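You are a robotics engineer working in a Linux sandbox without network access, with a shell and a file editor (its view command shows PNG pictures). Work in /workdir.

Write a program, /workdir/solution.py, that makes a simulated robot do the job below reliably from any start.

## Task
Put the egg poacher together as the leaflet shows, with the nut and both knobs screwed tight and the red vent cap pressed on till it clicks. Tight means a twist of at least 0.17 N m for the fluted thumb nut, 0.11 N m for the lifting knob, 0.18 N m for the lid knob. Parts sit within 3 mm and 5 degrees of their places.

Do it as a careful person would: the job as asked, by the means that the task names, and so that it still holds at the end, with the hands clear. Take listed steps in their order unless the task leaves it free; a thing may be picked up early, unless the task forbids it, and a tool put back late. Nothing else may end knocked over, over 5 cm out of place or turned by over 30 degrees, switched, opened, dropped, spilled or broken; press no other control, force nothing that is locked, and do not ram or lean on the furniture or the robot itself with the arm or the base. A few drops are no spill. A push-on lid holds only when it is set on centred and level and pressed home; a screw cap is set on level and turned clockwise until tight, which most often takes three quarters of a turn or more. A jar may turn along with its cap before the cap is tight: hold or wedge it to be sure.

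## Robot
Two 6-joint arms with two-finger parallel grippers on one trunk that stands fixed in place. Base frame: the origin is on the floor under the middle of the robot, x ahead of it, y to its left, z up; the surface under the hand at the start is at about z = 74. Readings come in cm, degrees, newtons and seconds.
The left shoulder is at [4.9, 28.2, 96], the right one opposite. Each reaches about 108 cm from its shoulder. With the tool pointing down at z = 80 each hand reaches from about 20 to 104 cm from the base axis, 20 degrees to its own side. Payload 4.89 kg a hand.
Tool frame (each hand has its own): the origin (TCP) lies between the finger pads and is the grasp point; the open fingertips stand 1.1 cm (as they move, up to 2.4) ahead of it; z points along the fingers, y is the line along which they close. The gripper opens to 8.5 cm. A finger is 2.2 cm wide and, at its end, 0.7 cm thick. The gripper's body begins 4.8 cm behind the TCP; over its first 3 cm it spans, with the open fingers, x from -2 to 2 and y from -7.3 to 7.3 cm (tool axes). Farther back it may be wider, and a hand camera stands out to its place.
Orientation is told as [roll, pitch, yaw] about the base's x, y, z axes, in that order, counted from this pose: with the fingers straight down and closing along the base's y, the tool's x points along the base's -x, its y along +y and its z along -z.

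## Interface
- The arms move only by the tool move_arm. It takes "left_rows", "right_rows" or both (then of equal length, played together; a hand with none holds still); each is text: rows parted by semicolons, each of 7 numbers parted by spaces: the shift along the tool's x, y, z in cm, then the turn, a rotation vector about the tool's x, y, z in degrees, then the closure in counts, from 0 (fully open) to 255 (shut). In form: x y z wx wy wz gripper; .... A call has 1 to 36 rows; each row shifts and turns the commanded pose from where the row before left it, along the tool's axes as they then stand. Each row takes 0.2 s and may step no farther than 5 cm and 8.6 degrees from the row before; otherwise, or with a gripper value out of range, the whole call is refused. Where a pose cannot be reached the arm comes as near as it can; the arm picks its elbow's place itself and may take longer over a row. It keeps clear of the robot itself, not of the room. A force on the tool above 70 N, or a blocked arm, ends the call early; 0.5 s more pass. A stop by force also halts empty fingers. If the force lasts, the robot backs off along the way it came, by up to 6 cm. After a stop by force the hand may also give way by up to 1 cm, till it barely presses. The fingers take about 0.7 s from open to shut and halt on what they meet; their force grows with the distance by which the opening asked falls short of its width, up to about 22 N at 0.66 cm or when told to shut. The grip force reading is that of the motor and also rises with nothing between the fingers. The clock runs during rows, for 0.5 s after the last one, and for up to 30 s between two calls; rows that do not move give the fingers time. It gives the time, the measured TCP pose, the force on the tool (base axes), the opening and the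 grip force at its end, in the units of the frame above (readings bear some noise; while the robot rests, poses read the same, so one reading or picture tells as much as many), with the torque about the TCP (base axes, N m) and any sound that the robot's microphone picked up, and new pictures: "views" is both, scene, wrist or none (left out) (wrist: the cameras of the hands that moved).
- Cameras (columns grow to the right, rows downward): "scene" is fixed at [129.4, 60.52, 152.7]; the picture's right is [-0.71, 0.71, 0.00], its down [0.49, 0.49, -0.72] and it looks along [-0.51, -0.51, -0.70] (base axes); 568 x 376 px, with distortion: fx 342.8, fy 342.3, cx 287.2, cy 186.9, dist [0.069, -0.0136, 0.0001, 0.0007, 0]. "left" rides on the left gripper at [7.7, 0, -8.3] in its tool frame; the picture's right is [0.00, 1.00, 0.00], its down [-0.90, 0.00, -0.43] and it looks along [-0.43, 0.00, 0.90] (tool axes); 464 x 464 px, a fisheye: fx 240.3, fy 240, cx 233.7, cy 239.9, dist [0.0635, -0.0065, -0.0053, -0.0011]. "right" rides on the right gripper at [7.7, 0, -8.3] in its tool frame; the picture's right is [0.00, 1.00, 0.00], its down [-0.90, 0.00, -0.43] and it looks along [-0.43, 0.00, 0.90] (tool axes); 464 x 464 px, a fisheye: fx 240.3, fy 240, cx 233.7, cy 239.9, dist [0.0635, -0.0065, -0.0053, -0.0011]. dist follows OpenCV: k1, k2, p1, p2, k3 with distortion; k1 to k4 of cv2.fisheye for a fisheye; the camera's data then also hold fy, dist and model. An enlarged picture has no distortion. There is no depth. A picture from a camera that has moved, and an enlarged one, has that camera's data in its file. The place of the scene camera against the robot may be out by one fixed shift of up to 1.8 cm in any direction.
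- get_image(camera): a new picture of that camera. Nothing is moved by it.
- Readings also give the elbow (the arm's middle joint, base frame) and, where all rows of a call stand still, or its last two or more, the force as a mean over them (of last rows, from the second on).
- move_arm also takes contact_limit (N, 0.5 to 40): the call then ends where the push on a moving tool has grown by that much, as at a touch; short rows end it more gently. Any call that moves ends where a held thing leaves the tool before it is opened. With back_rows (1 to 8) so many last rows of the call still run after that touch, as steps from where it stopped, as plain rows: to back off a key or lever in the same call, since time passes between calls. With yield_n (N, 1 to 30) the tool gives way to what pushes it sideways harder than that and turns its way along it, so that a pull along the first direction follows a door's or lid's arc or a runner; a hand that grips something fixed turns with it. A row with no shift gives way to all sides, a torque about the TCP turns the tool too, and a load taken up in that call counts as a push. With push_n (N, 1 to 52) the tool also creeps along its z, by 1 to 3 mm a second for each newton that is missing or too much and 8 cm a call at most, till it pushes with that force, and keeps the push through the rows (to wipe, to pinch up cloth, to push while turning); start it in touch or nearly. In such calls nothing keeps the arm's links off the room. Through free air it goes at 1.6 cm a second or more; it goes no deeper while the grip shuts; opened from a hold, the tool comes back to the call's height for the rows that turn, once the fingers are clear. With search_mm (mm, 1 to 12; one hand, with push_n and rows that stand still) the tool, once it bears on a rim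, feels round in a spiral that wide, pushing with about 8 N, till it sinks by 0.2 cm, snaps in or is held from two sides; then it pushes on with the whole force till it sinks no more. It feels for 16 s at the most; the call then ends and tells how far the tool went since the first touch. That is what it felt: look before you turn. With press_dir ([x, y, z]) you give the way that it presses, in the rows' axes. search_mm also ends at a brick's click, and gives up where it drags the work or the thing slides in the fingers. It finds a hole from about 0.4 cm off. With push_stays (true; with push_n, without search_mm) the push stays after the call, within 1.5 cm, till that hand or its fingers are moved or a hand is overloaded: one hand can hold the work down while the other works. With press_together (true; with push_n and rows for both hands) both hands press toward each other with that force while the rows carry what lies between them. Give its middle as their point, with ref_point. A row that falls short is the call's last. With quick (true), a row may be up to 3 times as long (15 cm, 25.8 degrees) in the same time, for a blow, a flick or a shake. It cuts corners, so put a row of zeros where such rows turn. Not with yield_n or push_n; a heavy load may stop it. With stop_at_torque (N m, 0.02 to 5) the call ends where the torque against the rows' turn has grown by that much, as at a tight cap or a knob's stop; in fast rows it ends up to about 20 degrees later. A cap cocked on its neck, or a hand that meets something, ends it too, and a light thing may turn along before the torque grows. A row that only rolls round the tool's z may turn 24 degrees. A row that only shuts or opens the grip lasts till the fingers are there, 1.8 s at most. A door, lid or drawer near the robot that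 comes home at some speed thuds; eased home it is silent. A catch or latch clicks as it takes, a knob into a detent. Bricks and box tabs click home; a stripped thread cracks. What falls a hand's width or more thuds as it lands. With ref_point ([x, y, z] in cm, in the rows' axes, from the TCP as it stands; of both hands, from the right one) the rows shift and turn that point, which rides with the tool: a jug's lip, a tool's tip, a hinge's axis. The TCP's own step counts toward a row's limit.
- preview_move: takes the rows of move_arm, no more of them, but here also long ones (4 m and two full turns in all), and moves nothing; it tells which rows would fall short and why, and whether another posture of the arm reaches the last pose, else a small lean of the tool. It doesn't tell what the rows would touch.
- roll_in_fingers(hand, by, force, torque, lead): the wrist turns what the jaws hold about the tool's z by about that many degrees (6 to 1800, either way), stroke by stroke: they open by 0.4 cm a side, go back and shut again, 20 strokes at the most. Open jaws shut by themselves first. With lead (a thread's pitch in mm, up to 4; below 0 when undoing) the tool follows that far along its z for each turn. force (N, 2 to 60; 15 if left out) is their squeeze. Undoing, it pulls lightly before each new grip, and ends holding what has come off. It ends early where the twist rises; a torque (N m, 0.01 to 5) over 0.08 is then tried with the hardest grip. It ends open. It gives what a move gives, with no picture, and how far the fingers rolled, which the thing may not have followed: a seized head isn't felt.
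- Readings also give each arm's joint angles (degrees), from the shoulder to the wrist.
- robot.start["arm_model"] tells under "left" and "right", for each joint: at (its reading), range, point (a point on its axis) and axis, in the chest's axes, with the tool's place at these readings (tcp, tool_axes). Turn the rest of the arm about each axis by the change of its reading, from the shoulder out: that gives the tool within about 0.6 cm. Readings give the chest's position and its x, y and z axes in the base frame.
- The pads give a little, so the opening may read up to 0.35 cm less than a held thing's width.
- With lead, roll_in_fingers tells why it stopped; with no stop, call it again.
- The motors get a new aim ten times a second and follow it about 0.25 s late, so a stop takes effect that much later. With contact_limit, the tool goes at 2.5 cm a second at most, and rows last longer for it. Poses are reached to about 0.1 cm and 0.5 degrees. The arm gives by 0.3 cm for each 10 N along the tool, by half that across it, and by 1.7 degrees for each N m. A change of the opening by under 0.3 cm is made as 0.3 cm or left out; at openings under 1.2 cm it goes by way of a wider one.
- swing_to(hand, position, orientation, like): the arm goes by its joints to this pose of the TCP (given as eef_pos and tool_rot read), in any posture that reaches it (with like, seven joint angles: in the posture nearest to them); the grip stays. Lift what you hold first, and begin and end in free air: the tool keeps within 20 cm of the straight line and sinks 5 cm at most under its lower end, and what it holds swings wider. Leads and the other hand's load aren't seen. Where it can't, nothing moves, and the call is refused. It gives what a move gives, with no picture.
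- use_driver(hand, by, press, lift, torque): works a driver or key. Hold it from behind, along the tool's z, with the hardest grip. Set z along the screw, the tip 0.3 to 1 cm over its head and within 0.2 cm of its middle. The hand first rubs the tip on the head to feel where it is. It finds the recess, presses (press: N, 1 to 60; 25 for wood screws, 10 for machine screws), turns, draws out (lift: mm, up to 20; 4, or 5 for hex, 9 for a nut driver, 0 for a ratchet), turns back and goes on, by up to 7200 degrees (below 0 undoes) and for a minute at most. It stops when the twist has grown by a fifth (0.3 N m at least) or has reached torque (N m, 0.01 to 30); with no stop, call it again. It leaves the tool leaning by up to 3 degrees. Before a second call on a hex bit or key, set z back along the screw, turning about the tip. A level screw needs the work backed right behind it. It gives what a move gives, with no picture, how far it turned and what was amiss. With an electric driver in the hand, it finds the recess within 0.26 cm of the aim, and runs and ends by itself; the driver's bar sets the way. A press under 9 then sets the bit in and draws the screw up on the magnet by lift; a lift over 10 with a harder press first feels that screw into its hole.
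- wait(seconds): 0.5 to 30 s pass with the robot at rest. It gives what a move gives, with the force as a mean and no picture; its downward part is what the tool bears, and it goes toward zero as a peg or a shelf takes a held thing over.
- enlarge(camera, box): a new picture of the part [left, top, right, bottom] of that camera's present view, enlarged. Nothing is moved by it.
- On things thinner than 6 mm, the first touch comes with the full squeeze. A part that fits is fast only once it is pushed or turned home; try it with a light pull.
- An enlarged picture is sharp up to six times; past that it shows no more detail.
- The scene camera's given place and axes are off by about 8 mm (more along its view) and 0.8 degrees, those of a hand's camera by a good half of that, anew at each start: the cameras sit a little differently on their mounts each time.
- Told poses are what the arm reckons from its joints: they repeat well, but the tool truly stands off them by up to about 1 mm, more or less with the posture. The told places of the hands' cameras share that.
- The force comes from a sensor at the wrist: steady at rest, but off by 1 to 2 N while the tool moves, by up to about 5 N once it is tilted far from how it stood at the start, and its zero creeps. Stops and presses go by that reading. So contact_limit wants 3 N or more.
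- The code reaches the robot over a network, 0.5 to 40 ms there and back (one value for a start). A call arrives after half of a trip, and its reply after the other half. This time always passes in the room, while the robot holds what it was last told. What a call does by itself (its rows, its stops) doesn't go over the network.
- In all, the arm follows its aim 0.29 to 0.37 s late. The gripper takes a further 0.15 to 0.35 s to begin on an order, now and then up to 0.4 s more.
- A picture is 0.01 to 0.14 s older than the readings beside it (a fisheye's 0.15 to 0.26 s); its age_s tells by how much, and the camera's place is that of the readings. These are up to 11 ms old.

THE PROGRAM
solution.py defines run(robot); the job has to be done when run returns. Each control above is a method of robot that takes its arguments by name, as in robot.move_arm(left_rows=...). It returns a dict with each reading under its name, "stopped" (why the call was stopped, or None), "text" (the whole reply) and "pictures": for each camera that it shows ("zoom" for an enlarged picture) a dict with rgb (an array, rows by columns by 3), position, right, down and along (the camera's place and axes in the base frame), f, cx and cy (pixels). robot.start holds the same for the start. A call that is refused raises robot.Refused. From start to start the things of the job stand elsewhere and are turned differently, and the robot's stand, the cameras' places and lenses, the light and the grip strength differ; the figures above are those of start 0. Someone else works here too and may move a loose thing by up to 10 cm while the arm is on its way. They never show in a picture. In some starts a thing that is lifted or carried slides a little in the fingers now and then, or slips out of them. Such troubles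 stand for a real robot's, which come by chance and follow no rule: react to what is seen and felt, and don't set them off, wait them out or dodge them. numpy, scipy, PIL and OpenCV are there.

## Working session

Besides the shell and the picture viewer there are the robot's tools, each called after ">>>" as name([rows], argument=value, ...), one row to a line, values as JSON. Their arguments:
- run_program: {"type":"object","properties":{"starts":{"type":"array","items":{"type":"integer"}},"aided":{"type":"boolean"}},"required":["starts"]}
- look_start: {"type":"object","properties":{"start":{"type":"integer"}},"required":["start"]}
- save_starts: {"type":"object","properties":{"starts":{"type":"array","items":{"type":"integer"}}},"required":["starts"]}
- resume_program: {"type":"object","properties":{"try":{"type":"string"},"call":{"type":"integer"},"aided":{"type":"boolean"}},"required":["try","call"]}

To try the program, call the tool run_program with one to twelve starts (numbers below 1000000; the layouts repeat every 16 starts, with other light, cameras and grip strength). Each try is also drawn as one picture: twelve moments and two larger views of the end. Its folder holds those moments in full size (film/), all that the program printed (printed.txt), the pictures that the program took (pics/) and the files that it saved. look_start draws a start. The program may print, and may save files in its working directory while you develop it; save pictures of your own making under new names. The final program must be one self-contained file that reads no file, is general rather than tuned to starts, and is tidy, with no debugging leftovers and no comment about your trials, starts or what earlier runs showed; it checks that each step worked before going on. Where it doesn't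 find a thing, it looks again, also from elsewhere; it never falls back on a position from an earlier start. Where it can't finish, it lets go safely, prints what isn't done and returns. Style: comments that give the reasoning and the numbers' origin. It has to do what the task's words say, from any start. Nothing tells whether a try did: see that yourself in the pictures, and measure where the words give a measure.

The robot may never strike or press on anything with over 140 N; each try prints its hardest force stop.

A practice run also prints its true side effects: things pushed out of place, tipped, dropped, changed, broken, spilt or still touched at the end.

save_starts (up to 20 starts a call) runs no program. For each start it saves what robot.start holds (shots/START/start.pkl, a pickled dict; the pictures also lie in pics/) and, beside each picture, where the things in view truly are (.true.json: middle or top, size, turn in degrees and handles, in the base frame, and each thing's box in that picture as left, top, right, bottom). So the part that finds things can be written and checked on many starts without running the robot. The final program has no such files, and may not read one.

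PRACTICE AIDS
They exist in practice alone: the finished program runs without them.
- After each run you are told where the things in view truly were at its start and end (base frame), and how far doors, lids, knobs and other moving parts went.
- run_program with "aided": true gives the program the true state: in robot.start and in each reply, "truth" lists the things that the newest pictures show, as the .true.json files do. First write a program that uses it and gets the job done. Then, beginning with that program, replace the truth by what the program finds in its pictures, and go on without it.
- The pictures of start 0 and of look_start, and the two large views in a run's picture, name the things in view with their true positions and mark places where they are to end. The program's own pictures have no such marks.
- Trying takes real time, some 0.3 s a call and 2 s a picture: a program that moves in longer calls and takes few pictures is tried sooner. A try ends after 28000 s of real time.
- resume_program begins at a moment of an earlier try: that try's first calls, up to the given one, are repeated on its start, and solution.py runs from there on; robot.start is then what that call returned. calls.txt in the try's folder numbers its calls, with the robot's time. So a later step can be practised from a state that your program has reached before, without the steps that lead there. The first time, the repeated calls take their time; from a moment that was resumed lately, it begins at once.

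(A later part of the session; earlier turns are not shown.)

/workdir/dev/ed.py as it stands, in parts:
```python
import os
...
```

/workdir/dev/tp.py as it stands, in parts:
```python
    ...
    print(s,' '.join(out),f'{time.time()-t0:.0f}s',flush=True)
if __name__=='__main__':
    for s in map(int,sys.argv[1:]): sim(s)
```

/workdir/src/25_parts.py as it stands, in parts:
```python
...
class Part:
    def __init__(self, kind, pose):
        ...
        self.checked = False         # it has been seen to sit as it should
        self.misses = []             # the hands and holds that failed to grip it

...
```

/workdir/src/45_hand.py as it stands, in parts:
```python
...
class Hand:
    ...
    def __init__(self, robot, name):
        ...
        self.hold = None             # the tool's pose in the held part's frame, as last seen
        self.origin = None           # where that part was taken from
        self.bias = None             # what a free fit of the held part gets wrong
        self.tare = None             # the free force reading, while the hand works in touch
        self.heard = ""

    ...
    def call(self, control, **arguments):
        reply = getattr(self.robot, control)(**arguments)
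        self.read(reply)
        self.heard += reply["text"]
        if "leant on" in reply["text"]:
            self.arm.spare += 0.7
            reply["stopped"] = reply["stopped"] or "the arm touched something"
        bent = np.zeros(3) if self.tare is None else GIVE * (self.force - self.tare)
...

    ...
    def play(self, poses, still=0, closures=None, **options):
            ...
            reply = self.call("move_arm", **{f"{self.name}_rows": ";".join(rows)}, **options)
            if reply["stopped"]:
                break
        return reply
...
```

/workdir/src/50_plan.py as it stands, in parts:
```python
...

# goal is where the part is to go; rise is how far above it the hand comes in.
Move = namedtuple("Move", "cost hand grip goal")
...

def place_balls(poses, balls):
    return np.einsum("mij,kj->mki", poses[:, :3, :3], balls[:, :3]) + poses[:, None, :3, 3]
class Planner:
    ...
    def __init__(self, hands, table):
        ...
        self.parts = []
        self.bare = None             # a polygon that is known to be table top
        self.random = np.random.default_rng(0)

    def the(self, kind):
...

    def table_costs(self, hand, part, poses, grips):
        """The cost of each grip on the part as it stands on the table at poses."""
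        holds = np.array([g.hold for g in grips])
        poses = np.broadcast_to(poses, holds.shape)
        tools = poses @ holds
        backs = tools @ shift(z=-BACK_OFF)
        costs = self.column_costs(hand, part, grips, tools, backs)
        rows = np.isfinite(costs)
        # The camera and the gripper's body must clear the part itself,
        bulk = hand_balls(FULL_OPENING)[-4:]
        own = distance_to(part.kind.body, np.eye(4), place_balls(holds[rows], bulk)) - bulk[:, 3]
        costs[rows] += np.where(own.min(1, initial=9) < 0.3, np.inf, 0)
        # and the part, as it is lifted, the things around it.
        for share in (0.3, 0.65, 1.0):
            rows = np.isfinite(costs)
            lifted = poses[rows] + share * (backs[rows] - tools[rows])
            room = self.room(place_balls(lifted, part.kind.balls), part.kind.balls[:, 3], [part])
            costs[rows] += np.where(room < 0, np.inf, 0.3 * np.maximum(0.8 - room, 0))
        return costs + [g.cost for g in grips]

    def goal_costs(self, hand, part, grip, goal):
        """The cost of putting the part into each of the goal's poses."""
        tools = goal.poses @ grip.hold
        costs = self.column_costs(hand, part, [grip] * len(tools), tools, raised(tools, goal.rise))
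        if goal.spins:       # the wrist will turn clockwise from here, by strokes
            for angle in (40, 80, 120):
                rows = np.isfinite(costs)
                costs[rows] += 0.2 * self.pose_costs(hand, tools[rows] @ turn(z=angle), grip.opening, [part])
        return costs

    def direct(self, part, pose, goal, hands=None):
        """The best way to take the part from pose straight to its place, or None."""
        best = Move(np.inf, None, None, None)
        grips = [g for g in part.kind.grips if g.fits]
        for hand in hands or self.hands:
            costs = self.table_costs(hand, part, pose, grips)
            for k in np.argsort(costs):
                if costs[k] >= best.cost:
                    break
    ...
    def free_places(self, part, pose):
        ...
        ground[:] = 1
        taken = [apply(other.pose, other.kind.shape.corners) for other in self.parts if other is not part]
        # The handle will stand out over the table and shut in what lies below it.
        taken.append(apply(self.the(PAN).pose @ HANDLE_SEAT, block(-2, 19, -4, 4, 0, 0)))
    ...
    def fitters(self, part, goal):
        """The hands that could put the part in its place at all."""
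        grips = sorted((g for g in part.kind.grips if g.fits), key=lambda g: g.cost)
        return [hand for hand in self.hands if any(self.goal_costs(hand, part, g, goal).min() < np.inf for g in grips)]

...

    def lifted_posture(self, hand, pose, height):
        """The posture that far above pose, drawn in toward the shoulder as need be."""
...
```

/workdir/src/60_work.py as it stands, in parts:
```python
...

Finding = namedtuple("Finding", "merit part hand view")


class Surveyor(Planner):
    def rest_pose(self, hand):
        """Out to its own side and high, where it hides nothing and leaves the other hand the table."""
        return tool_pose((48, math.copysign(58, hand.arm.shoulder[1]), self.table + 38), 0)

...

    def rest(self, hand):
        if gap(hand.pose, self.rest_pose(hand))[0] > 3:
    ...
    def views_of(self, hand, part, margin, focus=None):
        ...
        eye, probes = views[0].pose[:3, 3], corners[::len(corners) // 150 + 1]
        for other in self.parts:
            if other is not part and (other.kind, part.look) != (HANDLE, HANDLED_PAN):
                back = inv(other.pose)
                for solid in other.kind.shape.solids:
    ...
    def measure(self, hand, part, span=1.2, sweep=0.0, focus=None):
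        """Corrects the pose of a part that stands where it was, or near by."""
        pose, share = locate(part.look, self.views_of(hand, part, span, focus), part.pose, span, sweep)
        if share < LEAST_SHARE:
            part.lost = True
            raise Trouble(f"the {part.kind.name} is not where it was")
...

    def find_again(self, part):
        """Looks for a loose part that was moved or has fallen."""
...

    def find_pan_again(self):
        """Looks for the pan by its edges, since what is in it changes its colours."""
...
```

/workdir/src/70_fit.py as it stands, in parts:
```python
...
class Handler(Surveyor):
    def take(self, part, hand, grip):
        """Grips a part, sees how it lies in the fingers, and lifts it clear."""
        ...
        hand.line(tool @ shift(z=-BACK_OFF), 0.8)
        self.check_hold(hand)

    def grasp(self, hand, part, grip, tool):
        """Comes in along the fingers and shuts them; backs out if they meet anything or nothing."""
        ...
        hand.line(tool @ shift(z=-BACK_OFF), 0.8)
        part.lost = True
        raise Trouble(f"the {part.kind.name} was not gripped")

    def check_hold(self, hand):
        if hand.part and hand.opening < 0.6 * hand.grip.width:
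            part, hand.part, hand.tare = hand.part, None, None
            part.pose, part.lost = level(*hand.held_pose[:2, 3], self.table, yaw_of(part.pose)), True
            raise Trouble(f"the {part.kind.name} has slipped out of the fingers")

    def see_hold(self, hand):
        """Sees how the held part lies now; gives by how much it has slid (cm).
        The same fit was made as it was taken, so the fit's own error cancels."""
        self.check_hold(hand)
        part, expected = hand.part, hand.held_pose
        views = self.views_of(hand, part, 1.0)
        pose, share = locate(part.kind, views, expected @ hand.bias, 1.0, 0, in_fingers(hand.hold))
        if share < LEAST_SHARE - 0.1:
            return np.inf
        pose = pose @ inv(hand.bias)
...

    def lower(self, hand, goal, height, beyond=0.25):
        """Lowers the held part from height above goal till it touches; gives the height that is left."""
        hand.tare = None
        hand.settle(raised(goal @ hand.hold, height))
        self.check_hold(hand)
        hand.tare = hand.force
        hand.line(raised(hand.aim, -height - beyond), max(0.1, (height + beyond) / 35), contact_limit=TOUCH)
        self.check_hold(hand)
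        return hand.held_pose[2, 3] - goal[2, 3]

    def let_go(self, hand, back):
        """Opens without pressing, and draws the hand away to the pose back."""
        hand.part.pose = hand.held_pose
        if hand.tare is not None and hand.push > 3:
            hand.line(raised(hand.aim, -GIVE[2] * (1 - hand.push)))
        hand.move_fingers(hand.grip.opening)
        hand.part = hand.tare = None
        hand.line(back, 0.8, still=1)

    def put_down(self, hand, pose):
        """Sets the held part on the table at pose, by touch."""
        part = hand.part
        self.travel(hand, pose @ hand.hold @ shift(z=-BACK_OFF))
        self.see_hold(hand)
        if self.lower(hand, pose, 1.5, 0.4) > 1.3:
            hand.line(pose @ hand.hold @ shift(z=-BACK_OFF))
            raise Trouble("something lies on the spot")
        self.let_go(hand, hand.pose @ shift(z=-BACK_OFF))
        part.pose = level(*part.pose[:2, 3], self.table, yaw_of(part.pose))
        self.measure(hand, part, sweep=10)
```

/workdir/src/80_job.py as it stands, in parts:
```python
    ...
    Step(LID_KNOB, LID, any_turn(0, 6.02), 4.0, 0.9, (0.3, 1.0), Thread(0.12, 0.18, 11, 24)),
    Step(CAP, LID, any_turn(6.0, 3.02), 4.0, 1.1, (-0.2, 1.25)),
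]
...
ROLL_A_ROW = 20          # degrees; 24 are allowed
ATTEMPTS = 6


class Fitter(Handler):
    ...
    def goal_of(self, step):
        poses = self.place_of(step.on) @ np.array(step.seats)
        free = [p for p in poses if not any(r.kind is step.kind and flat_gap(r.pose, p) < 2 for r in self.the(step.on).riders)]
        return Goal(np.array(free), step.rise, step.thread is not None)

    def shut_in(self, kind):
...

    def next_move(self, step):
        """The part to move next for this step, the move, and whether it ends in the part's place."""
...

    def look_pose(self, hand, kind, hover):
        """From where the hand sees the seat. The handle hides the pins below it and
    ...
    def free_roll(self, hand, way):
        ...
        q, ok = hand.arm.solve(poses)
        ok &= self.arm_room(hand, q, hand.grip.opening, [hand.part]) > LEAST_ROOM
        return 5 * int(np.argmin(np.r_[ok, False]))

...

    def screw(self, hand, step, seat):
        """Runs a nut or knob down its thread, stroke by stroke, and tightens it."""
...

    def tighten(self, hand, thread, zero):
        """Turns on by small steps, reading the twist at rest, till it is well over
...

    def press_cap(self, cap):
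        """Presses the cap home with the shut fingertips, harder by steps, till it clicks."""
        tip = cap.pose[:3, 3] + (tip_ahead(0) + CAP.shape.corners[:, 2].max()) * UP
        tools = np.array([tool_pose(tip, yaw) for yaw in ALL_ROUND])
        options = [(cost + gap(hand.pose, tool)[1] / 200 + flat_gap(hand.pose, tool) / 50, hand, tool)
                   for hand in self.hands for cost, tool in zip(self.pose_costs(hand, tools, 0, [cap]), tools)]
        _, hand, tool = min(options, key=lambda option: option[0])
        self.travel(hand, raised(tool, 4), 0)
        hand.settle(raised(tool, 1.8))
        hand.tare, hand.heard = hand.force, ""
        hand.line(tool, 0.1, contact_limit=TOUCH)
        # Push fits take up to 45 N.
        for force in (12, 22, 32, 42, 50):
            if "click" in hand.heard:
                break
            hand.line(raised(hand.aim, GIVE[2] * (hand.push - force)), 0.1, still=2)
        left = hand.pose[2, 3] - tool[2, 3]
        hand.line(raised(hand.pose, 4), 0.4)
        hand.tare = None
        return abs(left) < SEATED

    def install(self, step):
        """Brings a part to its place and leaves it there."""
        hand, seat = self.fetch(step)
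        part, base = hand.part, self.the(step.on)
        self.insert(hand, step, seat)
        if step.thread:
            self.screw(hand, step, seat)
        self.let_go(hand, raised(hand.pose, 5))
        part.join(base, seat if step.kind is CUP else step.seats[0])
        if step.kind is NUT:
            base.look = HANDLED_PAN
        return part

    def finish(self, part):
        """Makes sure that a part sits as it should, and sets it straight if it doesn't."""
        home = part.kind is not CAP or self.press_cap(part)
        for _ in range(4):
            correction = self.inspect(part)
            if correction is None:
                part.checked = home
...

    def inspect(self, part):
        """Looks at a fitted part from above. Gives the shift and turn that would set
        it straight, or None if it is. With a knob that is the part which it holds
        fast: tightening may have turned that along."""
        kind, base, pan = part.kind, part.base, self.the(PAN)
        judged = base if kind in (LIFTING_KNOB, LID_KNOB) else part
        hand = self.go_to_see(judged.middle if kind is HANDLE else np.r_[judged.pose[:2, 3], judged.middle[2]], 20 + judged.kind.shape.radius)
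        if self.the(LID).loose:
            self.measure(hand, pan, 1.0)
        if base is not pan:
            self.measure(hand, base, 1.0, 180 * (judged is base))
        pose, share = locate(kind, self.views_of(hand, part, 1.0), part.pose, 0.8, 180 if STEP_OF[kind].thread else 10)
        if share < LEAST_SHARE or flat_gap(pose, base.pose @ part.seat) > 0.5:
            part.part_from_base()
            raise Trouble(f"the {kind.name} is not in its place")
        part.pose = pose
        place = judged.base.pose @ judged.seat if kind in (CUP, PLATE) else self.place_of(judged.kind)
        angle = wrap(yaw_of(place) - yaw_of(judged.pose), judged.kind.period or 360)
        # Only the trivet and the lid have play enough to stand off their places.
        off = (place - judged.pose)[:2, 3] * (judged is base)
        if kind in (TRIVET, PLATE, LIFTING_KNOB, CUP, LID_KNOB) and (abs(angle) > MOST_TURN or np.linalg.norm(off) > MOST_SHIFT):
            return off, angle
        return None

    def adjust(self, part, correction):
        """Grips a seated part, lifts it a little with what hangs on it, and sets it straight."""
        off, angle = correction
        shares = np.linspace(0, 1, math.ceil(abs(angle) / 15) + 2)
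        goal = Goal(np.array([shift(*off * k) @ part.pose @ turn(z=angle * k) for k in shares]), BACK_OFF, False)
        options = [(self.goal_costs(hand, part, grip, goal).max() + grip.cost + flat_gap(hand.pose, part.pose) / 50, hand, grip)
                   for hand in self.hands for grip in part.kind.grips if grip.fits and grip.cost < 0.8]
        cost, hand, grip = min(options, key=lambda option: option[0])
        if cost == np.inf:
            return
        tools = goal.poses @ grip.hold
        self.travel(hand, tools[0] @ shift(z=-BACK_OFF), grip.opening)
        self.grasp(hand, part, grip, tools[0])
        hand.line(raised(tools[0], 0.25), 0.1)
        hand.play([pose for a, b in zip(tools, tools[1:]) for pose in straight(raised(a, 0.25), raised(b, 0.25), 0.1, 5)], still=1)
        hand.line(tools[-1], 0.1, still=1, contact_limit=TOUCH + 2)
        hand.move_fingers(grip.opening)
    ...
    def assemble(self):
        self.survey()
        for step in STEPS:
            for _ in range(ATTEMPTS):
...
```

```bash
cd /workdir; python3 - <<'E'
exec(open('/workdir/dev/ed.py').read())
p='src/50_plan.py'
sub(p,'# goal is where the part','def place_balls','''SWEEP = 10.0             # the length of a stroke that sweeps a part nearer

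# goal is the pose in which the move leaves the part.
Move = namedtuple("Move", "cost hand grip goal")
# A part is wanted in one of poses, held by one of grips; it comes there straight
# from the matching one of entries. With spins the wrist then has to screw it.
Goal = namedtuple("Goal", "poses entries grips spins costs", defaults=[False, 0.0])


''')
sub(p,'    def table_costs(','    def goal_costs','''    def table_costs(self, hand, part, poses, grips):
        """The cost of each grip on the part as it lies at poses."""
        holds = np.array([g.hold for g in grips])
        poses = np.broadcast_to(poses, holds.shape)
        tools = poses @ holds
        backs = tools @ shift(z=-BACK_OFF)
        costs = self.column_costs(hand, part, grips, tools, backs)
        # The corners of the shut fingertips must clear the table,
        tips = np.array([(1.1, g.width / 2 + 0.7, tip_ahead(g.width)) for g in grips])
        lowest = tools[:, 2, 3] + tools[:, 2, 2] * tips[:, 2] - (abs(tools[:, 2, :2]) * tips[:, :2]).sum(1)
        costs[lowest < self.table + 0.08] = np.inf
        # the camera and the gripper's body the part itself,
        rows, bulk = np.isfinite(costs), hand_balls(FULL_OPENING)[-4:]
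        own = distance_to(part.kind.body, np.eye(4), place_balls(holds[rows], bulk)) - bulk[:, 3]
        costs[rows] += np.where(own.min(1, initial=9) < 0.3, np.inf, 0)
        # and the part, as it is lifted, the things around it, unless it lies against them already.
        for share in (0.0, 0.3, 0.65, 1.0):
            rows = np.isfinite(costs)
            lifted = poses[rows] + share * (backs[rows] - tools[rows])
            room = self.room(place_balls(lifted, part.kind.balls), part.kind.balls[:, 3], [part])
            if not share:
                least = np.full(len(grips), np.nan)
                least[rows] = np.minimum(room - 0.3, 0)
            else:
                costs[rows] += np.where(room < least[rows], np.inf, 0.3 * np.maximum(0.8 - room, 0))
        # After a miss, a grip of another kind is tried.
        for missed_by, hold in part.misses:
            costs += (missed_by is hand) * (abs(holds - hold).max((1, 2)) < 0.4)
        return costs + [g.cost for g in grips]

''')
rep(p,'''        costs = self.column_costs(hand, part, [grip] * len(tools), tools, raised(tools, goal.rise))
''','''        costs = goal.costs + self.column_costs(hand, part, [grip] * len(tools), tools, goal.entries @ grip.hold)
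''')
rep(p,'''        best = Move(np.inf, None, None, None)
        grips = [g for g in part.kind.grips if g.fits]
''','''        best, grips = Move(np.inf, None, None, None), goal.grips
''')
rep(p,'''                if costs[k] >= best.cost:''','''                if costs[k] + np.min(goal.costs) >= best.cost:''')
rep(p,'''        grips = sorted((g for g in part.kind.grips if g.fits), key=lambda g: g.cost)
''','''        grips = sorted(goal.grips, key=lambda g: g.cost)
''')
rep(p,'''        self.bare = None             # a polygon that is known to be table top
''','''        self.bare = None             # a polygon that is known to be table top
        self.blocked = []            # outlines on it where something unknown was felt
''')
rep(p,'''        taken = [apply(other.pose, other.kind.shape.corners) for other in self.parts if other is not part]
''','''        taken = self.blocked + [apply(other.pose, other.kind.shape.corners) for other in self.parts if other is not part]
''')
rep(p,'''    def lifted_posture(''','''    def takes(self, part):
        """The grips that can be had on a fallen part, as moves without a goal; the best come first."""
        tilt = tilt_of(part.pose)
        grips = list(part.kind.grips) * (tilt < 45) + (girth_grips(part.kind, part.pose) if part.kind.girth else [])
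        best = {}
        for hand in self.hands if grips else []:
            costs = self.table_costs(hand, part, part.pose, grips)
            for k in np.argsort(costs)[:np.isfinite(costs).sum()]:
                best.setdefault((hand, *grips[k].hold[:3, :3].round(2).flat), Move(costs[k], hand, grips[k], None))
        return sorted(best.values(), key=lambda move: move.cost)

    def stand(self, part, takes):
        """The best way to set a part down near by with one of these grips, and as nearly
        upright as the hand can lean. What can't be stood up at once is laid with its
        top toward the robot, from where the next grip can do more."""
        places, around = self.free_places(part, part.pose), {}
        for hand in {move.hand for move in takes}:
            dislikes = [math.dist(spot, part.middle[:2]) / 20 + max(math.dist(spot, hand.arm.shoulder[:2]) - 78, 0) / 4
                        + max(4 - rooms.max(), 0) / 3 for spot, _, rooms in places]
            around[hand] = [(pose, dislikes[k] + max(3 - room, 0) / 3) for k in np.argsort(dislikes)[:30]
                            for pose, room in zip(*places[k][1:]) if room > 1.5]
        for tilt in (0, 10, 25, 45, 70, 90, 120, 150, 180):
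            turns = [(move, turn(*(t * move.grip.hold[:3, 1]))) for move in takes for t in {tilt, -tilt}]
            # The gripper's body meets the table when the fingers lean by 70 degrees.
            turns = [(move, T) for move, T in turns if tilt_of(T @ move.grip.hold) > 110 and around[move.hand]]
            found = []
            for move, T in turns[:16]:
                poses, costs = map(np.array, zip(*around[move.hand]))
                poses = poses @ raised(T, -part.kind.shape.lowest(T))
                outward = (poses[:, :2, 2] * (poses[:, :2, 3] - move.hand.arm.shoulder[:2])).sum(1) / 80
                costs += move.cost + outward + self.table_costs(move.hand, part, poses, [move.grip] * len(poses))
                found += [move._replace(cost=costs.min(), goal=poses[costs.argmin()])] * bool(costs.min() < np.inf)
            if found:
                return min(found, key=lambda move: move.cost)
        raise Trouble(f"no way was found to set the {part.kind.name} down")

    def ease_alone(self, part, pose):
        """How easy a grip would be at pose with the other loose parts out of the way."""
        moved = Part(part.kind, pose)
        return self.supposing([moved] + [other for other in self.parts if not other.loose]).ease(moved)

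    def sweeps(self, part):
        """Where the handle could be put down beside a part to sweep it nearer with its
        side. The strokes end at the goal's entries; each costs what the grip then would."""
        handle, ease = self.the(HANDLE), self.ease_alone(part, part.pose)
        # The handle comes down 1.2 cm from the part's widest level.
        behind = part.kind.shape.radius + 1.2 + 1.4
        strokes = []
        for heading in range(0, 360, 15):
            way = level(*part.pose[:3, 3], heading)
            path = np.array([shift(*(far * way[:3, 0])) for far in np.linspace(0, SWEEP, 7)])
            moved = path[-2] @ part.pose
            if cv2.pointPolygonTest(self.bare.astype(np.float32), moved[:2, 3], False) < 0:
                continue
            if self.room(place_balls(path[2:] @ part.pose, part.kind.balls), part.kind.balls[:, 3], [part, handle]).min() < 0.3:
                continue
            then = self.ease_alone(part, moved)
            # It pushes with either end, some 3 cm in, so that the part can't get round it.
            for side, x in itertools.product((90, -90), (2.0, 13.5)) if then < ease - 0.5 else []:
                poses = path @ way @ shift(-behind) @ turn(z=side) @ shift(-x)
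                if self.room(place_balls(poses, HANDLE.balls), HANDLE.balls[:, 3], [part, handle]).min() > 0.3:
                    strokes.append((poses[0], poses[-1], then))
        if not strokes:
            return None
        starts, ends, costs = map(np.array, zip(*strokes))
        return Goal(starts, ends, [g for g in HANDLE.grips if abs(g.hold[2, 1]) < 0.01], costs=costs)

    def lifted_posture(''')

p='src/45_hand.py'
rep(p,'''        reply = getattr(self.robot, control)(**arguments)
''','''        try:
            reply = getattr(self.robot, control)(**arguments)
        except self.robot.Refused as refusal:
            self.aim = self.pose
            raise Trouble(f"a move was refused: {refusal}")
''')
rep(p,'''        self.origin = None           # where that part was taken from
        self.bias = None             # what a free fit of the held part gets wrong
''','''        self.bias = None             # what a free fit of the held part gets wrong
        self.share = None            # and how well it matched when the part was taken
''')

p='src/60_work.py'
rep(p,'''Finding = namedtuple("Finding", "merit part hand view")
''','''Finding = namedtuple("Finding", "merit part hand view")


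def least_share(kind):
    """A coloured part stands out all round, so more is asked of it."""
    return 0.65 if kind in HUE_OF else LEAST_SHARE
''')
rep(p,'''    def rest(self, hand):''','''    def check_hold(self, hand):
        """The fingers shut further if the part has left them."""
        part = hand.part
        if part and hand.opening < 0.6 * hand.grip.width:
            if part.base:
                part.part_from_base()
            part.pose = hand.held_pose
            part.pose = shift(*part.middle[:2], self.table) @ shift(*-part.kind.shape.middle[:2])
            part.lost, hand.part, hand.tare = True, None, None
            if flat_gap(part.pose, self.the(PAN).pose) < 20 and self.the(LID).loose:      # it may have struck the cups
                for cup in self.the(PLATE).riders:
                    cup.checked &= cup.kind is not CUP
            raise Trouble(f"the {part.kind.name} has slipped out of the fingers")

    def rest(self, hand):''')
rep(p,'''        if reply["stopped"]:
            raise Trouble(f"the {hand.name} arm was stopped''','''        self.check_hold(hand)
        if reply["stopped"]:
            raise Trouble(f"the {hand.name} arm was stopped''')
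rep(p,'''            if other is not part and (other.kind, part.look) != (HANDLE, HANDLED_PAN):''','''            if other is not part and not (other.lost and other.loose) and (other.kind, part.look) != (HANDLE, HANDLED_PAN):''')
rep(p,'''        pose, share = locate(part.look, self.views_of(hand, part, span, focus), part.pose, span, sweep)
        if share < LEAST_SHARE:
''','''        views = self.views_of(hand, part, span, focus)
        pose, share = locate(part.look, views, part.pose, span, 0 if part.fallen else sweep, on_the_level(part.pose))
        if share < (LEAST_SHARE if part.fallen else least_share(part.kind)):
''')
sub(p,'    def find_again(','    def find_pan_again','''    def landings(self, part, pose, way):
        """The poses on the line from pose along way in which the part rests on the table or on other parts."""
        poses = np.array([shift(*(way * height / way[2])) @ pose for height in np.arange(0, 15, 0.25)])
        others = self.supposing([other for other in self.parts if not (other.lost and other.loose)])
        free = others.room(place_balls(poses, part.kind.balls), part.kind.balls[:, 3]) > -0.4
        return poses[free & ~np.r_[False, free[:-1]]]

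    def clues(self, view, part):
        """Poses near which a part may lie: patches of its hue that no other part explains."""
        known = [other for other in self.parts if not (other.lost and other.loose)
                 and (other.kind is LEAFLET or HUE_OF.get(other.kind) == HUE_OF.get(part.kind))]
        return [landing for score, _, pose in HueMap(view, self.table, known).sightings(part.kind, 3, False) if score > 0.25
                for landing in self.landings(part, pose, view.pose[:3, 3] - pose[:3, 3])]

    def examine(self, part, view, starts):
        """Adds close-ups from two more sides to tell how a part lies. Gives whether it is there."""
        kind, views = part.kind, [view]
        part.pose = climb(kind, views, starts[0])[0]
        for yaw in (70, -70):
            hand = self.go_to_see(part.middle, 20 + kind.shape.radius, first_yaw=yaw)
            views += self.views_of(hand, part, 2.5)
        poses = [climb(kind, views, start)[0] for start in starts]
        pose = max(poses, key=lambda pose: evidence(kind.shape, views, pose))
        part.fallen = tilt_of(pose) > 5 or abs(pose[2, 3] - self.table) > 0.4
        if part.fallen:
            part.pose, share = locate(kind, views, pose, 0.3, 180, ANY_POSE)
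        else:
            part.pose, share = locate(kind, views, level(*pose[:2, 3], self.table, yaw_of(pose)), 0.3, 180)
        return share > least_share(kind)

    def find_again(self, part):
        """Looks for a loose part that was moved or has fallen."""
        last, tried = part.pose, []
        for look, hand in enumerate(self.searching(part.middle)):
            clues = [(pose, 2.5) for pose in self.clues(hand.picture(), part) if all(gap(pose, p)[0] > 2 for p in tried)]
            # On the pan a grey part makes no patch, so the spot where it was lost counts too.
            clues += [(pose, 7.0) for pose in self.landings(part, last, UP)] * (look < 3)
            hints = []
            for part.pose, span in clues:
                view, = self.views_of(hand, part, span)
                starts = guesses(part.kind, view, part.pose, span)
                hints.append((climb(part.kind, [view], starts[0])[1], part.pose, view, starts))
            for share, clue, view, starts in sorted(hints, key=lambda hint: -hint[0]):
                tried.append(clue)
                if share > LEAST_SHARE - 0.05 and self.examine(part, view, starts):
                    part.lost = False
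                    return
            part.pose = last
        raise Trouble(f"the {part.kind.name} was not found again")

''')

p='src/70_fit.py'
sub(p,'    def take(','    def grasp','''    def seize(self, part, hand, grip):
        """Grips a part and sees how it lies in the fingers."""
        kind, planned = part.kind, part.pose
        self.travel(hand, planned @ grip.hold @ shift(z=-BACK_OFF), grip.opening)
        self.measure(hand, part, sweep=180 if kind in (CUP, LID, NUT, LIFTING_KNOB) else 10)
        far, angle = gap(planned, part.pose)
        if angle > 35 or (far > 0.5 or angle > 4) and self.table_costs(hand, part, part.pose, [grip])[0] == np.inf:
            raise Trouble(f"the {kind.name} needs another grip")
        self.grasp(hand, part, grip, part.pose @ grip.hold)
        # The fingers have centred the part, and turned it if it has flats.
        views = self.views_of(hand, part, 0.7)
        pose, share = locate(kind, views, part.pose, 0.5, 25 * (kind is PLATE), on_the_level(part.pose))
        if share > LEAST_SHARE:
            part.pose = pose
        hand.part, hand.grip, hand.hold = part, grip, inv(part.pose) @ hand.pose
        pose, hand.share = fit(kind.shape, views, part.pose, in_fingers(hand.hold))
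        hand.bias = inv(part.pose) @ pose

    def take(self, part, hand, grip):
        self.seize(part, hand, grip)
        hand.line(hand.aim @ shift(z=-BACK_OFF), 0.8)
        self.check_hold(hand)

''')
rep(p,'''        part.lost = True
        raise Trouble(f"the {part.kind.name} was not gripped")''','''        part.lost = part.loose
        part.misses.append((hand, grip.hold))
        raise Trouble(f"the {part.kind.name} was not gripped")''')
sub(p,'    def check_hold(','    def see_hold','')
rep(p,'''        if share < LEAST_SHARE - 0.1:
''','''        if share < 0.5 * hand.share:
''')
sub(p,'    def lower(',None,'''    def lower(self, hand, goal, height, beyond=0.25):
        """Lowers the held part from height above goal till it touches; gives the height that is left."""
        above, hand.tare = raised(goal @ hand.hold, height), None
        if not hand.line(above, 0.5, contact_limit=TOUCH + 2)["stopped"]:
            hand.settle(above)
            self.check_hold(hand)
            hand.tare = hand.force
            hand.line(raised(hand.aim, -height - beyond), max(0.1, (height + beyond) / 35), contact_limit=TOUCH)
        self.check_hold(hand)
        return hand.held_pose[2, 3] - goal[2, 3]

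    def let_go(self, hand, back):
        """Opens without pressing, and draws the hand away to the pose back."""
        hand.part.pose = hand.held_pose
        if hand.tare is not None and hand.push > 3:
            hand.line(raised(hand.aim, -GIVE[2] * (1 - hand.push)))
        hand.move_fingers(hand.grip.opening)
        hand.part = hand.tare = None
        hand.line(back, 0.8, still=1)

    def touch_down(self, hand, pose):
        """Brings the held part down on the table at pose, by touch. Gives whether it lies as planned."""
        kind, back = hand.part.kind, pose @ hand.hold @ shift(z=-BACK_OFF)
        self.travel(hand, back)
        seen = self.see_hold(hand) < np.inf
        left = self.lower(hand, pose, 1.5, 0.6)
        # If its hold is not known, an early touch may also be its own hanging edge.
        if left > (1.0 if seen else 1.0 + 0.25 * kind.shape.radius):
            self.blocked.append(apply(pose, kind.shape.corners))
            hand.line(back, 0.5)
            raise Trouble("something lies on the spot")
        return seen and abs(left) < 0.4

    def put_down(self, hand, pose, doubted=False):
        """Sets the held part on the table; a doubted or tilted one is then looked at from all sides."""
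        part = hand.part
        part.lost = not self.touch_down(hand, pose) or doubted or tilt_of(pose) > 1
        self.let_go(hand, hand.pose @ shift(z=-BACK_OFF))
        part.pose, part.fallen, part.misses = level(*part.pose[:2, 3], self.table, yaw_of(part.pose)), False, []
        if not part.lost:
            self.measure(hand, part, sweep=10)

    def park(self, hand, doubted=True):
        """Sets what the hand holds on a free spot near by."""
        hand.part.pose = hand.held_pose
        move = self.stand(hand.part, [Move(0, hand, hand.grip._replace(hold=hand.hold), None)])
        self.put_down(hand, move.goal, doubted)

    def stand_up(self, part):
        move = self.stand(part, self.takes(part))
        self.take(part, move.hand, move.grip)
        self.put_down(move.hand, move.goal, True)

    def put_right(self):
        """Empties the hands, looks for what was missed, and stands up what has fallen."""
        for hand in self.hands:
            self.check_hold(hand)
            if hand.part and hand.part.base:      # it may be on its thread
                self.let_go(hand, raised(hand.pose, BACK_OFF))
            elif hand.part:
                self.park(hand)
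        if any(part.lost and not part.loose for part in self.parts):
            self.find_pan_again()
        for _ in range(6):
            for part in self.parts:
                if part.lost:
                    self.find_again(part)
            fallen = [part for part in self.parts if part.fallen]
            if not fallen:
                return
            self.stand_up(fallen[0])
        raise Trouble(f"the {fallen[0].kind.name} can't be stood up")


''')
E
```

```text
(no output)
```

```bash
cd /workdir; python3 - <<'E'
exec(open('/workdir/dev/ed.py').read())
rep('src/60_work.py','''                for cup in self.the(PLATE).riders:
                    cup.checked &= cup.kind is not CUP
''','''                for other in self.parts:
                    other.checked &= other.kind is not CUP
''')
p='src/80_job.py'
rep(p,'4.0, 1.1, (-0.2, 1.25)),','4.0, 1.1, (-0.2, 0.45)),')
rep(p,'ATTEMPTS = 6\n','''HARD_GRIP = 3.0          # the cost from which a grip is so strained that the part is better swept nearer
ATTEMPTS = 10
''')
rep(p,'''        free = [p for p in poses if not any(r.kind is step.kind and flat_gap(r.pose, p) < 2 for r in self.the(step.on).riders)]
        return Goal(np.array(free), step.rise, step.thread is not None)
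''','''        taken = [rider.pose for rider in self.the(step.on).riders if rider.kind is step.kind]
        free = np.array([pose for pose in poses if all(flat_gap(pose, other) > 2 for other in taken)])
        return Goal(free, raised(free, step.rise), [g for g in step.kind.grips if g.fits], step.thread is not None)
''')
sub(p,'    def next_move(','    def look_pose','''    def next_move(self, parts, goal):
        """The next move that brings one of parts toward the goal: the part to move,
        the move, and whether it ends at the goal."""
        moves = [(part, move, True) for part in parts if (move := self.direct(part, part.pose, goal))]
        moves = moves or [(part, move, False) for part in parts if (move := self.detour(part, part.pose, goal))]
        if moves:
            return min(moves, key=lambda option: option[1].cost)
        for other in sorted(self.parts, key=lambda other: flat_gap(other.pose, parts[0].pose)):
            if other.loose and other is not parts[0] and flat_gap(other.pose, parts[0].pose) < 30:
                without = self.supposing([part for part in self.parts if part is not other])
                if without.ease(parts[0]) < np.inf and (move := self.aside(other)):
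                    return other, move, False
        raise Trouble(f"no way was found to bring the {parts[0].kind.name} in")

    def fetch(self, kind, goal):
        """Takes a part with a grip that suits the goal; gives the hand and the pose to go to."""
        for _ in range(8):
            self.put_right()
            part, move, final = self.next_move([part for part in self.parts if part.kind is kind and part.loose], goal)
            self.take(part, move.hand, move.grip)
            if final:
                return move.hand, move.goal
            self.put_down(move.hand, move.goal)
        raise Trouble(f"the {kind.name} could not be brought within reach")

    def make_room(self, kind):
        """Moves away the loose parts that this one would shut in."""
        for part in list(self.shut_in(kind)):
            if move := self.aside(part):
                self.take(part, move.hand, move.grip)
                self.put_down(move.hand, move.goal)

    def sweep_in(self):
        """While the handle is still loose, sweeps nearer with it what lies out of reach."""
        for part in self.parts:
            while part.loose and part.kind not in (HANDLE, TRIVET) and self.ease_alone(part, part.pose) > HARD_GRIP:
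                goal = self.sweeps(part)
                if goal is None or part.swept == 3:
                    break
                part.swept += 1
                hand, start = self.fetch(HANDLE, goal)
                self.touch_down(hand, start)
                stroke = shift(*np.sign((inv(start) @ part.pose)[1, 3]) * SWEEP * start[:3, 1])
                # It glides just over the table, so as to catch even a flat part.
                hand.line(raised(hand.pose, 0.12 - GIVE[2] * hand.push), still=1)
                hand.line(stroke @ hand.aim, 0.4, contact_limit=2 * TOUCH)
                part.pose, part.lost = stroke @ part.pose, True
                hand.line(shift(*-0.1 * stroke[:3, 3]) @ hand.aim @ shift(z=-1), 0.5)
                hand.line(hand.aim @ shift(z=1 - BACK_OFF))
                self.park(hand, False)
                self.put_right()

''')
rep(p,'''        ok &= self.arm_room(hand, q, hand.grip.opening, [hand.part]) > LEAST_ROOM
''','''        # Where the arm has little room already, it is enough not to lose any.
        room = self.arm_room(hand, q, hand.grip.opening, [hand.part])
        ok &= room > min(LEAST_ROOM, room[0] - 0.1)
''')
sub(p,'    def screw(','    def tighten','''    def start_thread(self, hand, thread):
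        """The first stroke goes about the part's own axis, however it lies in the fingers."""
        axis = level(*hand.held_pose[:3, 3])
        first = raised(hand.aim, GIVE[2] * (hand.push - min(thread.running_push, 5)))
        angles = np.arange(8, self.free_roll(hand, 1), 8)
        hand.play([first] + [axis @ level(0, 0, -thread.pitch * a / 360, -a) @ inv(axis) @ first for a in angles],
                  stop_at_torque=0.12)
        self.check_hold(hand)

    def screw(self, hand, thread):
        """Runs the held nut or knob down its thread, stroke by stroke, and tightens it."""
        part, lift = hand.part, hand.grip.hold[2, 3]
        x, y, height = hand.held_pose[:3, 3] + lift * UP
        home = (part.base.pose @ part.seat)[2, 3] + lift
        hand.hold = hand.grip.hold
        # Every thread is home within seven turns.
        for _ in range(16):
            zero = self.regrip(hand, (x, y, max(height, home)))
            pressed = raised(hand.aim, -GIVE[2] * thread.running_push)
            angle = self.free_roll(hand, 1)
            angles = np.linspace(0, angle, math.ceil(angle / ROLL_A_ROW) + 1)
            reply = hand.play([pressed] + [pressed @ level(0, 0, thread.pitch * a / 360, a) for a in angles],
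                              stop_at_torque=min(0.65 * thread.tight, 0.09))
            height = hand.pose[2, 3]
            if reply["stopped"] or height < home + 0.05:
                if self.free_roll(hand, 1) < 45:
                    zero = self.regrip(hand, (x, y, max(height, home)))
                if self.tighten(hand, thread, zero):
                    if height > home + SEATED + 0.1:
                        self.unscrew(hand, thread)
                        raise Trouble(f"the {part.kind.name} was stuck above its seat")
                    part.fast = True
                    return
        raise Trouble(f"the {part.kind.name} does not get tight")

    def unscrew(self, hand, thread):
        """Turns the held nut or knob back till it comes off."""
        hand.play([raised(hand.aim, GIVE[2] * hand.push)])
        hand.tare = None
        for _ in range(2):
            hand.call("roll_in_fingers", hand=hand.name, by=-1800, lead=-10 * thread.pitch, force=30)
            if hand.opening < hand.grip.width + 0.3:
                hand.part.part_from_base()
                hand.line(raised(hand.pose, 3), 0.5)
                return

''')
sub(p,'    def press_cap(','    def inspect','''    def press_cap(self, cap):
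        """Presses the cap home with the shut fingertips, harder by steps, till it snaps on."""
        tip = cap.pose[:3, 3] + (tip_ahead(0) + CAP.shape.corners[:, 2].max()) * UP
        tools = np.array([tool_pose(tip, yaw) for yaw in ALL_ROUND])
        options = [(cost + gap(hand.pose, tool)[1] / 200 + flat_gap(hand.pose, tool) / 50, hand, tool)
                   for hand in self.hands for cost, tool in zip(self.pose_costs(hand, tools, 0, [cap]), tools)]
        _, hand, tool = min(options, key=lambda option: option[0])
        self.travel(hand, raised(tool, 4), 0)
        hand.settle(raised(tool, 1.8))
        hand.tare, hand.heard = hand.force, ""
        hand.line(raised(tool, -0.2), 0.1, contact_limit=TOUCH)
        # Push fits take up to 45 N, so a cap that bears more without a sound is on already.
        for _ in range(10):
            cap.fast = "snap" in hand.heard or "click" in hand.heard or hand.push > 48
            if cap.fast or hand.pose[2, 3] < tool[2, 3] - 0.6:
                break
            hand.line(raised(hand.aim, -GIVE[2] * min(10, 53 - hand.push)), 0.1, still=2)
        cap.fast &= abs(hand.pose[2, 3] - tool[2, 3]) < SEATED + 0.1
        hand.line(raised(hand.pose, 4), 0.4)
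        hand.tare = None

    def install(self, step):
        """Brings a part to its place and leaves it there."""
        if step.kind is HANDLE:
            self.sweep_in()
        if step.kind in (HANDLE, LID):
            self.make_room(step.kind)
        hand, place = self.fetch(step.kind, self.goal_of(step))
        part, base, seat = hand.part, self.the(step.on), inv(self.place_of(step.on)) @ place
        self.insert(hand, step, seat)
        part.join(base, seat if step.kind is CUP else step.seats[0])
        if step.thread:
            self.start_thread(hand, step.thread)
            self.screw(hand, step.thread)
        self.leave_seated(hand)

    def leave_seated(self, hand):
        part = hand.part
        self.let_go(hand, raised(hand.pose, BACK_OFF))
        part.pose = part.base.pose @ part.seat

    def best_grip(self, part, poses, spins=False):
        """The hand and grip that can take a seated part through these poses."""
        goal = Goal(poses, raised(poses, BACK_OFF), [g for g in part.kind.grips if g.fits and g.cost < 0.8], spins)
        options = [(self.goal_costs(hand, part, grip, goal).max() + grip.cost + flat_gap(hand.pose, part.pose) / 50, hand, grip)
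                   for hand in self.hands for grip in goal.grips]
        cost, hand, grip = min(options, key=lambda option: option[0])
        if cost == np.inf:
            raise Trouble(f"the {part.kind.name} can't be gripped where it sits")
        return hand, grip

    def finish(self, part):
        """Makes sure that a part sits as it should, and puts right what doesn't."""
        thread = STEP_OF[part.kind].thread
        for _ in range(5):
            correction = self.inspect(part)
            if thread and not part.fast:
                hand, grip = self.best_grip(part, part.pose[None], True)
                self.seize(part, hand, grip)
                hand.tare = hand.force
                self.screw(hand, thread)
                self.leave_seated(hand)
            elif part.kind is CAP and not part.fast:
                self.press_cap(part)
            elif correction:
                self.adjust(part, correction)
            else:
                part.checked = True
                return
        raise Trouble(f"the {part.kind.name} does not sit as it should")

''')
sub(p,'    def inspect(',None,'''    def inspect(self, part):
        """Looks at a fitted part from above. Gives the shift and turn that would set
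        it straight, or None if it is. With a knob that is the part which it holds
        fast: tightening may have turned that along."""
        kind, base, pan = part.kind, part.base, self.the(PAN)
        judged = base if kind in (LIFTING_KNOB, LID_KNOB) else part
        point = judged.middle if kind is HANDLE else np.r_[judged.pose[:2, 3], judged.middle[2]]
        hand = self.go_to_see(point, 20 + judged.kind.shape.radius)
        if self.the(LID).loose:
            self.measure(hand, pan, 1.0)
        if base is not pan:
            self.measure(hand, base, 1.0, 180 * (judged is base))
        if kind is CUP and self.correction(base):      # the cup has turned the plate
            self.the(LIFTING_KNOB).checked = False
        pose, share = locate(kind, self.views_of(hand, part, 1.0), part.pose, 0.8, 180 if STEP_OF[kind].thread else 10)
        if share > least_share(kind) and flat_gap(pose, base.pose @ part.seat) < 0.5:
            part.pose = pose
        elif kind is CAP or not part.fast:             # a tight thread has been felt, and needs no picture
            part.part_from_base()
            part.lost = True
            raise Trouble(f"the {kind.name} is not in its place")
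        if kind is NUT:
            pan.look = HANDLED_PAN
        if kind in (TRIVET, PLATE, CUP):
            return self.correction(part, base.pose @ part.seat, kind is TRIVET)
        return self.correction(base) if judged is base else None

    def correction(self, part, place=None, shifts=True):
        """The shift and turn that bring a part to its place, or None if they are small.
        A part that hangs in a hole or on a stud can only be turned."""
        place = self.place_of(part.kind) if place is None else place
        off = (place - part.pose)[:2, 3] * shifts
        angle = wrap(yaw_of(place) - yaw_of(part.pose), part.kind.period)
        return (off, angle) if abs(angle) > MOST_TURN or np.linalg.norm(off) > MOST_SHIFT else None

    def adjust(self, part, correction):
        """Grips a seated part, lifts it a little with what hangs on it, and sets it straight."""
        off, angle = correction
        shares = np.linspace(0, 1, math.ceil(abs(angle) / 15) + 2)
        poses = np.array([shift(*off * k) @ part.pose @ turn(z=angle * k) for k in shares])
        hand, grip = self.best_grip(part, poses)
        tools = poses @ grip.hold
        self.travel(hand, tools[0] @ shift(z=-BACK_OFF), grip.opening)
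        self.grasp(hand, part, grip, tools[0])
        lifted = raised(tools, 0.25)
        hand.line(lifted[0], 0.1)
        hand.play([pose for a, b in zip(lifted, lifted[1:]) for pose in straight(a, b, 0.1, 5)], still=1)
        hand.line(tools[-1], 0.1, still=1, contact_limit=TOUCH + 2)
        hand.move_fingers(grip.opening)
        hand.line(raised(hand.pose, BACK_OFF), 0.8)
        judged = part.base if STEP_OF[part.kind].thread else part
        judged.move(poses[-1] @ inv(part.pose) @ judged.pose)

    def to_do(self):
        """The leaflet's steps whose parts have not been seen to sit as they should, each with its part if it is on."""
        joined, steps = [part for part in self.parts if part.base], []
        for step in STEPS:
            part = next((part for part in joined if part.kind is step.kind), None)
            joined = [other for other in joined if other is not part]
            steps += [(step, part)] * (part is None or not part.checked)
        return steps

    def assemble(self):
        """Works through the leaflet; after any trouble it takes up the first open step again."""
        attempts, fewest = 0, len(STEPS)
        while steps := self.to_do():
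            if len(steps) < fewest:
                attempts, fewest = 0, len(steps)
            (step, part), attempts = steps[0], attempts + 1
            if attempts > ATTEMPTS:
                raise Trouble(f"the {step.kind.name} could not be fitted")
            try:
                self.put_right()
                self.finish(part) if part and part.base else self.install(step)
            except Trouble as trouble:
                print(f"Trying again, since {trouble}.")

    def clear_hands(self):
        """Lets go of what is still held, and takes the hands away."""
        for hand in self.hands:
            try:
                self.empty(hand)
                self.rest(hand)
            except Trouble:
                hand.line(hand.aim @ shift(z=-2 * BACK_OFF), contact_limit=2 * TOUCH)


def run(robot):
    fitter = Fitter([Hand(robot, name) for name in ("left", "right")], TABLE)
    try:
        fitter.survey()
        fitter.assemble()
        print("The egg poacher is put together.")
    except Trouble as trouble:
        print(f"Stopped, since {trouble}. Not done:", ", ".join(step.kind.name for step, _ in fitter.to_do()))
    fitter.clear_hands()
''')
rep(p,'ATTEMPTS = 10\n','''ATTEMPTS = 14           # at one step, counting its checks
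TABLE = 74.0             # the stated height; the survey measures it
''')
rep('src/25_parts.py','''        self.misses = []  ''','''        self.swept = 0               # how often it has been swept nearer
        self.misses = []  ''')
p='src/70_fit.py'
sub(p,'    def put_right(','        if any(part.lost','''    def empty(self, hand):
        self.check_hold(hand)
        if hand.part and hand.part.base:      # it may be on its thread
            self.let_go(hand, raised(hand.pose, BACK_OFF))
        elif hand.part:
            self.park(hand)

    def put_right(self):
        """Empties the hands, looks for what was missed, and stands up what has fallen."""
        for hand in self.hands:
            self.empty(hand)
''')
# offline planner
sub('dev/tp.py','    for step in STEPS:',"if __name__",'''    for part in W.parts:
        while part.loose and part.kind not in (HANDLE,TRIVET) and (e:=W.ease_alone(part,part.pose))>HARD_GRIP and part.swept<3:
            part.swept+=1;goal=W.sweeps(part);txt=f'SWEEP {part.kind.name}{part.pose[:2,3].round()} e{e:.1f}:'
            if goal is None: out.append(txt+'NONE');break
            for _ in range(4):
                try: p,m,final=W.next_move([W.the(HANDLE)],goal)
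                except Trouble: txt+='FAIL';break
                txt+=do(p,m)+f'({m.cost:.1f})'+'>'*(not final)
                if final:
                    st=shift(*np.sign((inv(m.goal)@part.pose)[1,3])*SWEEP*m.goal[:3,1]);part.pose=shift(*st[:3,3]*0.85)@part.pose;p.pose=st@p.pose
                    p.pose=W.stand(p,[Move(0,m.hand,m.grip,None)]).goal
                    txt+=f'->{part.pose[:2,3].round()} e{W.ease_alone(part,part.pose):.1f}';break
            out.append(txt)
    for step in STEPS:
        txt=step.kind.name[:6]+':'
        if step.kind in (HANDLE,LID):
            for part in list(W.shut_in(step.kind)):
                if m:=W.aside(part): txt+='['+part.kind.name[:6]+']'+do(part,m)
                else: txt+='['+part.kind.name[:6]+' stays]'
        for _ in range(8):
            try: part,m,final=W.next_move([p for p in W.parts if p.kind is step.kind and p.loose],W.goal_of(step))
            except Trouble as e:
                part=[p for p in W.parts if p.kind is step.kind and p.loose][0];txt+='FAIL'+str(part.pose[:2,3].round());part.pose=W.goal_of(step).poses[0];final=True
            else: txt+=('' if part.kind is step.kind else '['+part.kind.name[:6]+']')+do(part,m,step.rise*final)+(f'({m.cost:.1f})' if m.cost>(3 if final else 6) else '')+'>'*(not final)
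            if final: break
        else: txt+='LOOP'
        part.base=W.the(step.on);part.base.riders.append(part)
        if step.kind is not CUP: part.pose=part.base.pose@step.seats[0]
        if len(txt)>len(step.kind.name[:6])+4: out.append(txt)
    print(s,' '.join(out),f'{time.time()-t0:.0f}s',flush=True)
''')
E
cd dev; (timeout 560 python3 tp.py 6 7 10 0 1 2 3 4 > /tmp/a.txt 2>&1 & timeout 560 python3 tp.py 9 15 5 8 11 12 13 14 > /tmp/b.txt 2>&1; wait); cat /tmp/a.txt /tmp/b.txt
```

```text
6 SWEEP vent cap[99. -6.] einf:L2.1(2.9)->[ 92. -11.] e0.4 cup:L0.5 cup:L0.7 vent c:R0.2 17s
7 SWEEP cup[109.  30.] e5.2:L1.1(5.2)->[107.  22.] e2.6 SWEEP lifting knob[107.  48.] einf:L1.3(2.8)->[103.  41.] e1.1 liftin:L1.1>L cup:L0.7 cup:L1.0>L0.7 cup:L2.4(7.9)>L0.5 lid:R0.7 vent c:L0.9>L0.2 25s
10 SWEEP finger guard[96.  0.] einf:L(0.0)>L(0.2)>L(0.2)>L(0.2)> SWEEP finger guard[96.  0.] einf:L(0.2)>L(0.2)>L(0.2)>L(0.2)> SWEEP finger guard[96.  0.] einf:L(0.2)>L(0.2)>L(0.2)>L(0.2)> cup:L1.6>L finger:FAIL[96.  0.] 49s
0 SWEEP lifting knob[100.  10.] e3.5:L1.6(3.6)->[94.  4.] e1.5 liftin:L0.9>L cup:L0.7 cup:L0.9>L lid:R0.5 vent c:L0.2 19s
1 handle:[cup]LL 14s
2 handle:L0.2 trivet:L0.5 cup:L0.7 cup:L>R0.5 cup:L2.0(6.6)>R lid:[vent c]R1.2R vent c:R0.2 17s
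3 handle:L1.2 cup:L0.7 cup:R0.7 cup:L0.7>L vent c:L0.5 21s
4 handle:[cup]LL cup:L0.7 vent c:R0.5 20s
9 SWEEP vent cap[101.   7.] e5.8:R3.5(9.6)>L(2.3)>L0.5(2.9)>L(2.5)> handle:L2.3(6.4)>L plate:L0.2 liftin:L0.5>L cup:L0.5 cup:L0.7 lid:R0.5 vent c:L0.2 33s
15 handle:R3.1(7.3)>L nut:L0.2>L cup:L0.5>L0.5 cup:L1.8(6.3)>L0.7 vent c:L0.5 15s
5 handle:[cup]LL0.5 nut:L0.5>L cup:L0.7 cup:L0.9>L vent c:L0.2 21s
8 cup:L0.7 20s
11 handle:R0.7 cup:L0.7 cup:R0.7 17s
12 handle:L0.2 nut:L1.3>R cup:L0.7 vent c:R0.7>R 15s
13 handle:[cup]LL cup:L0.7 32s
14  24s
```

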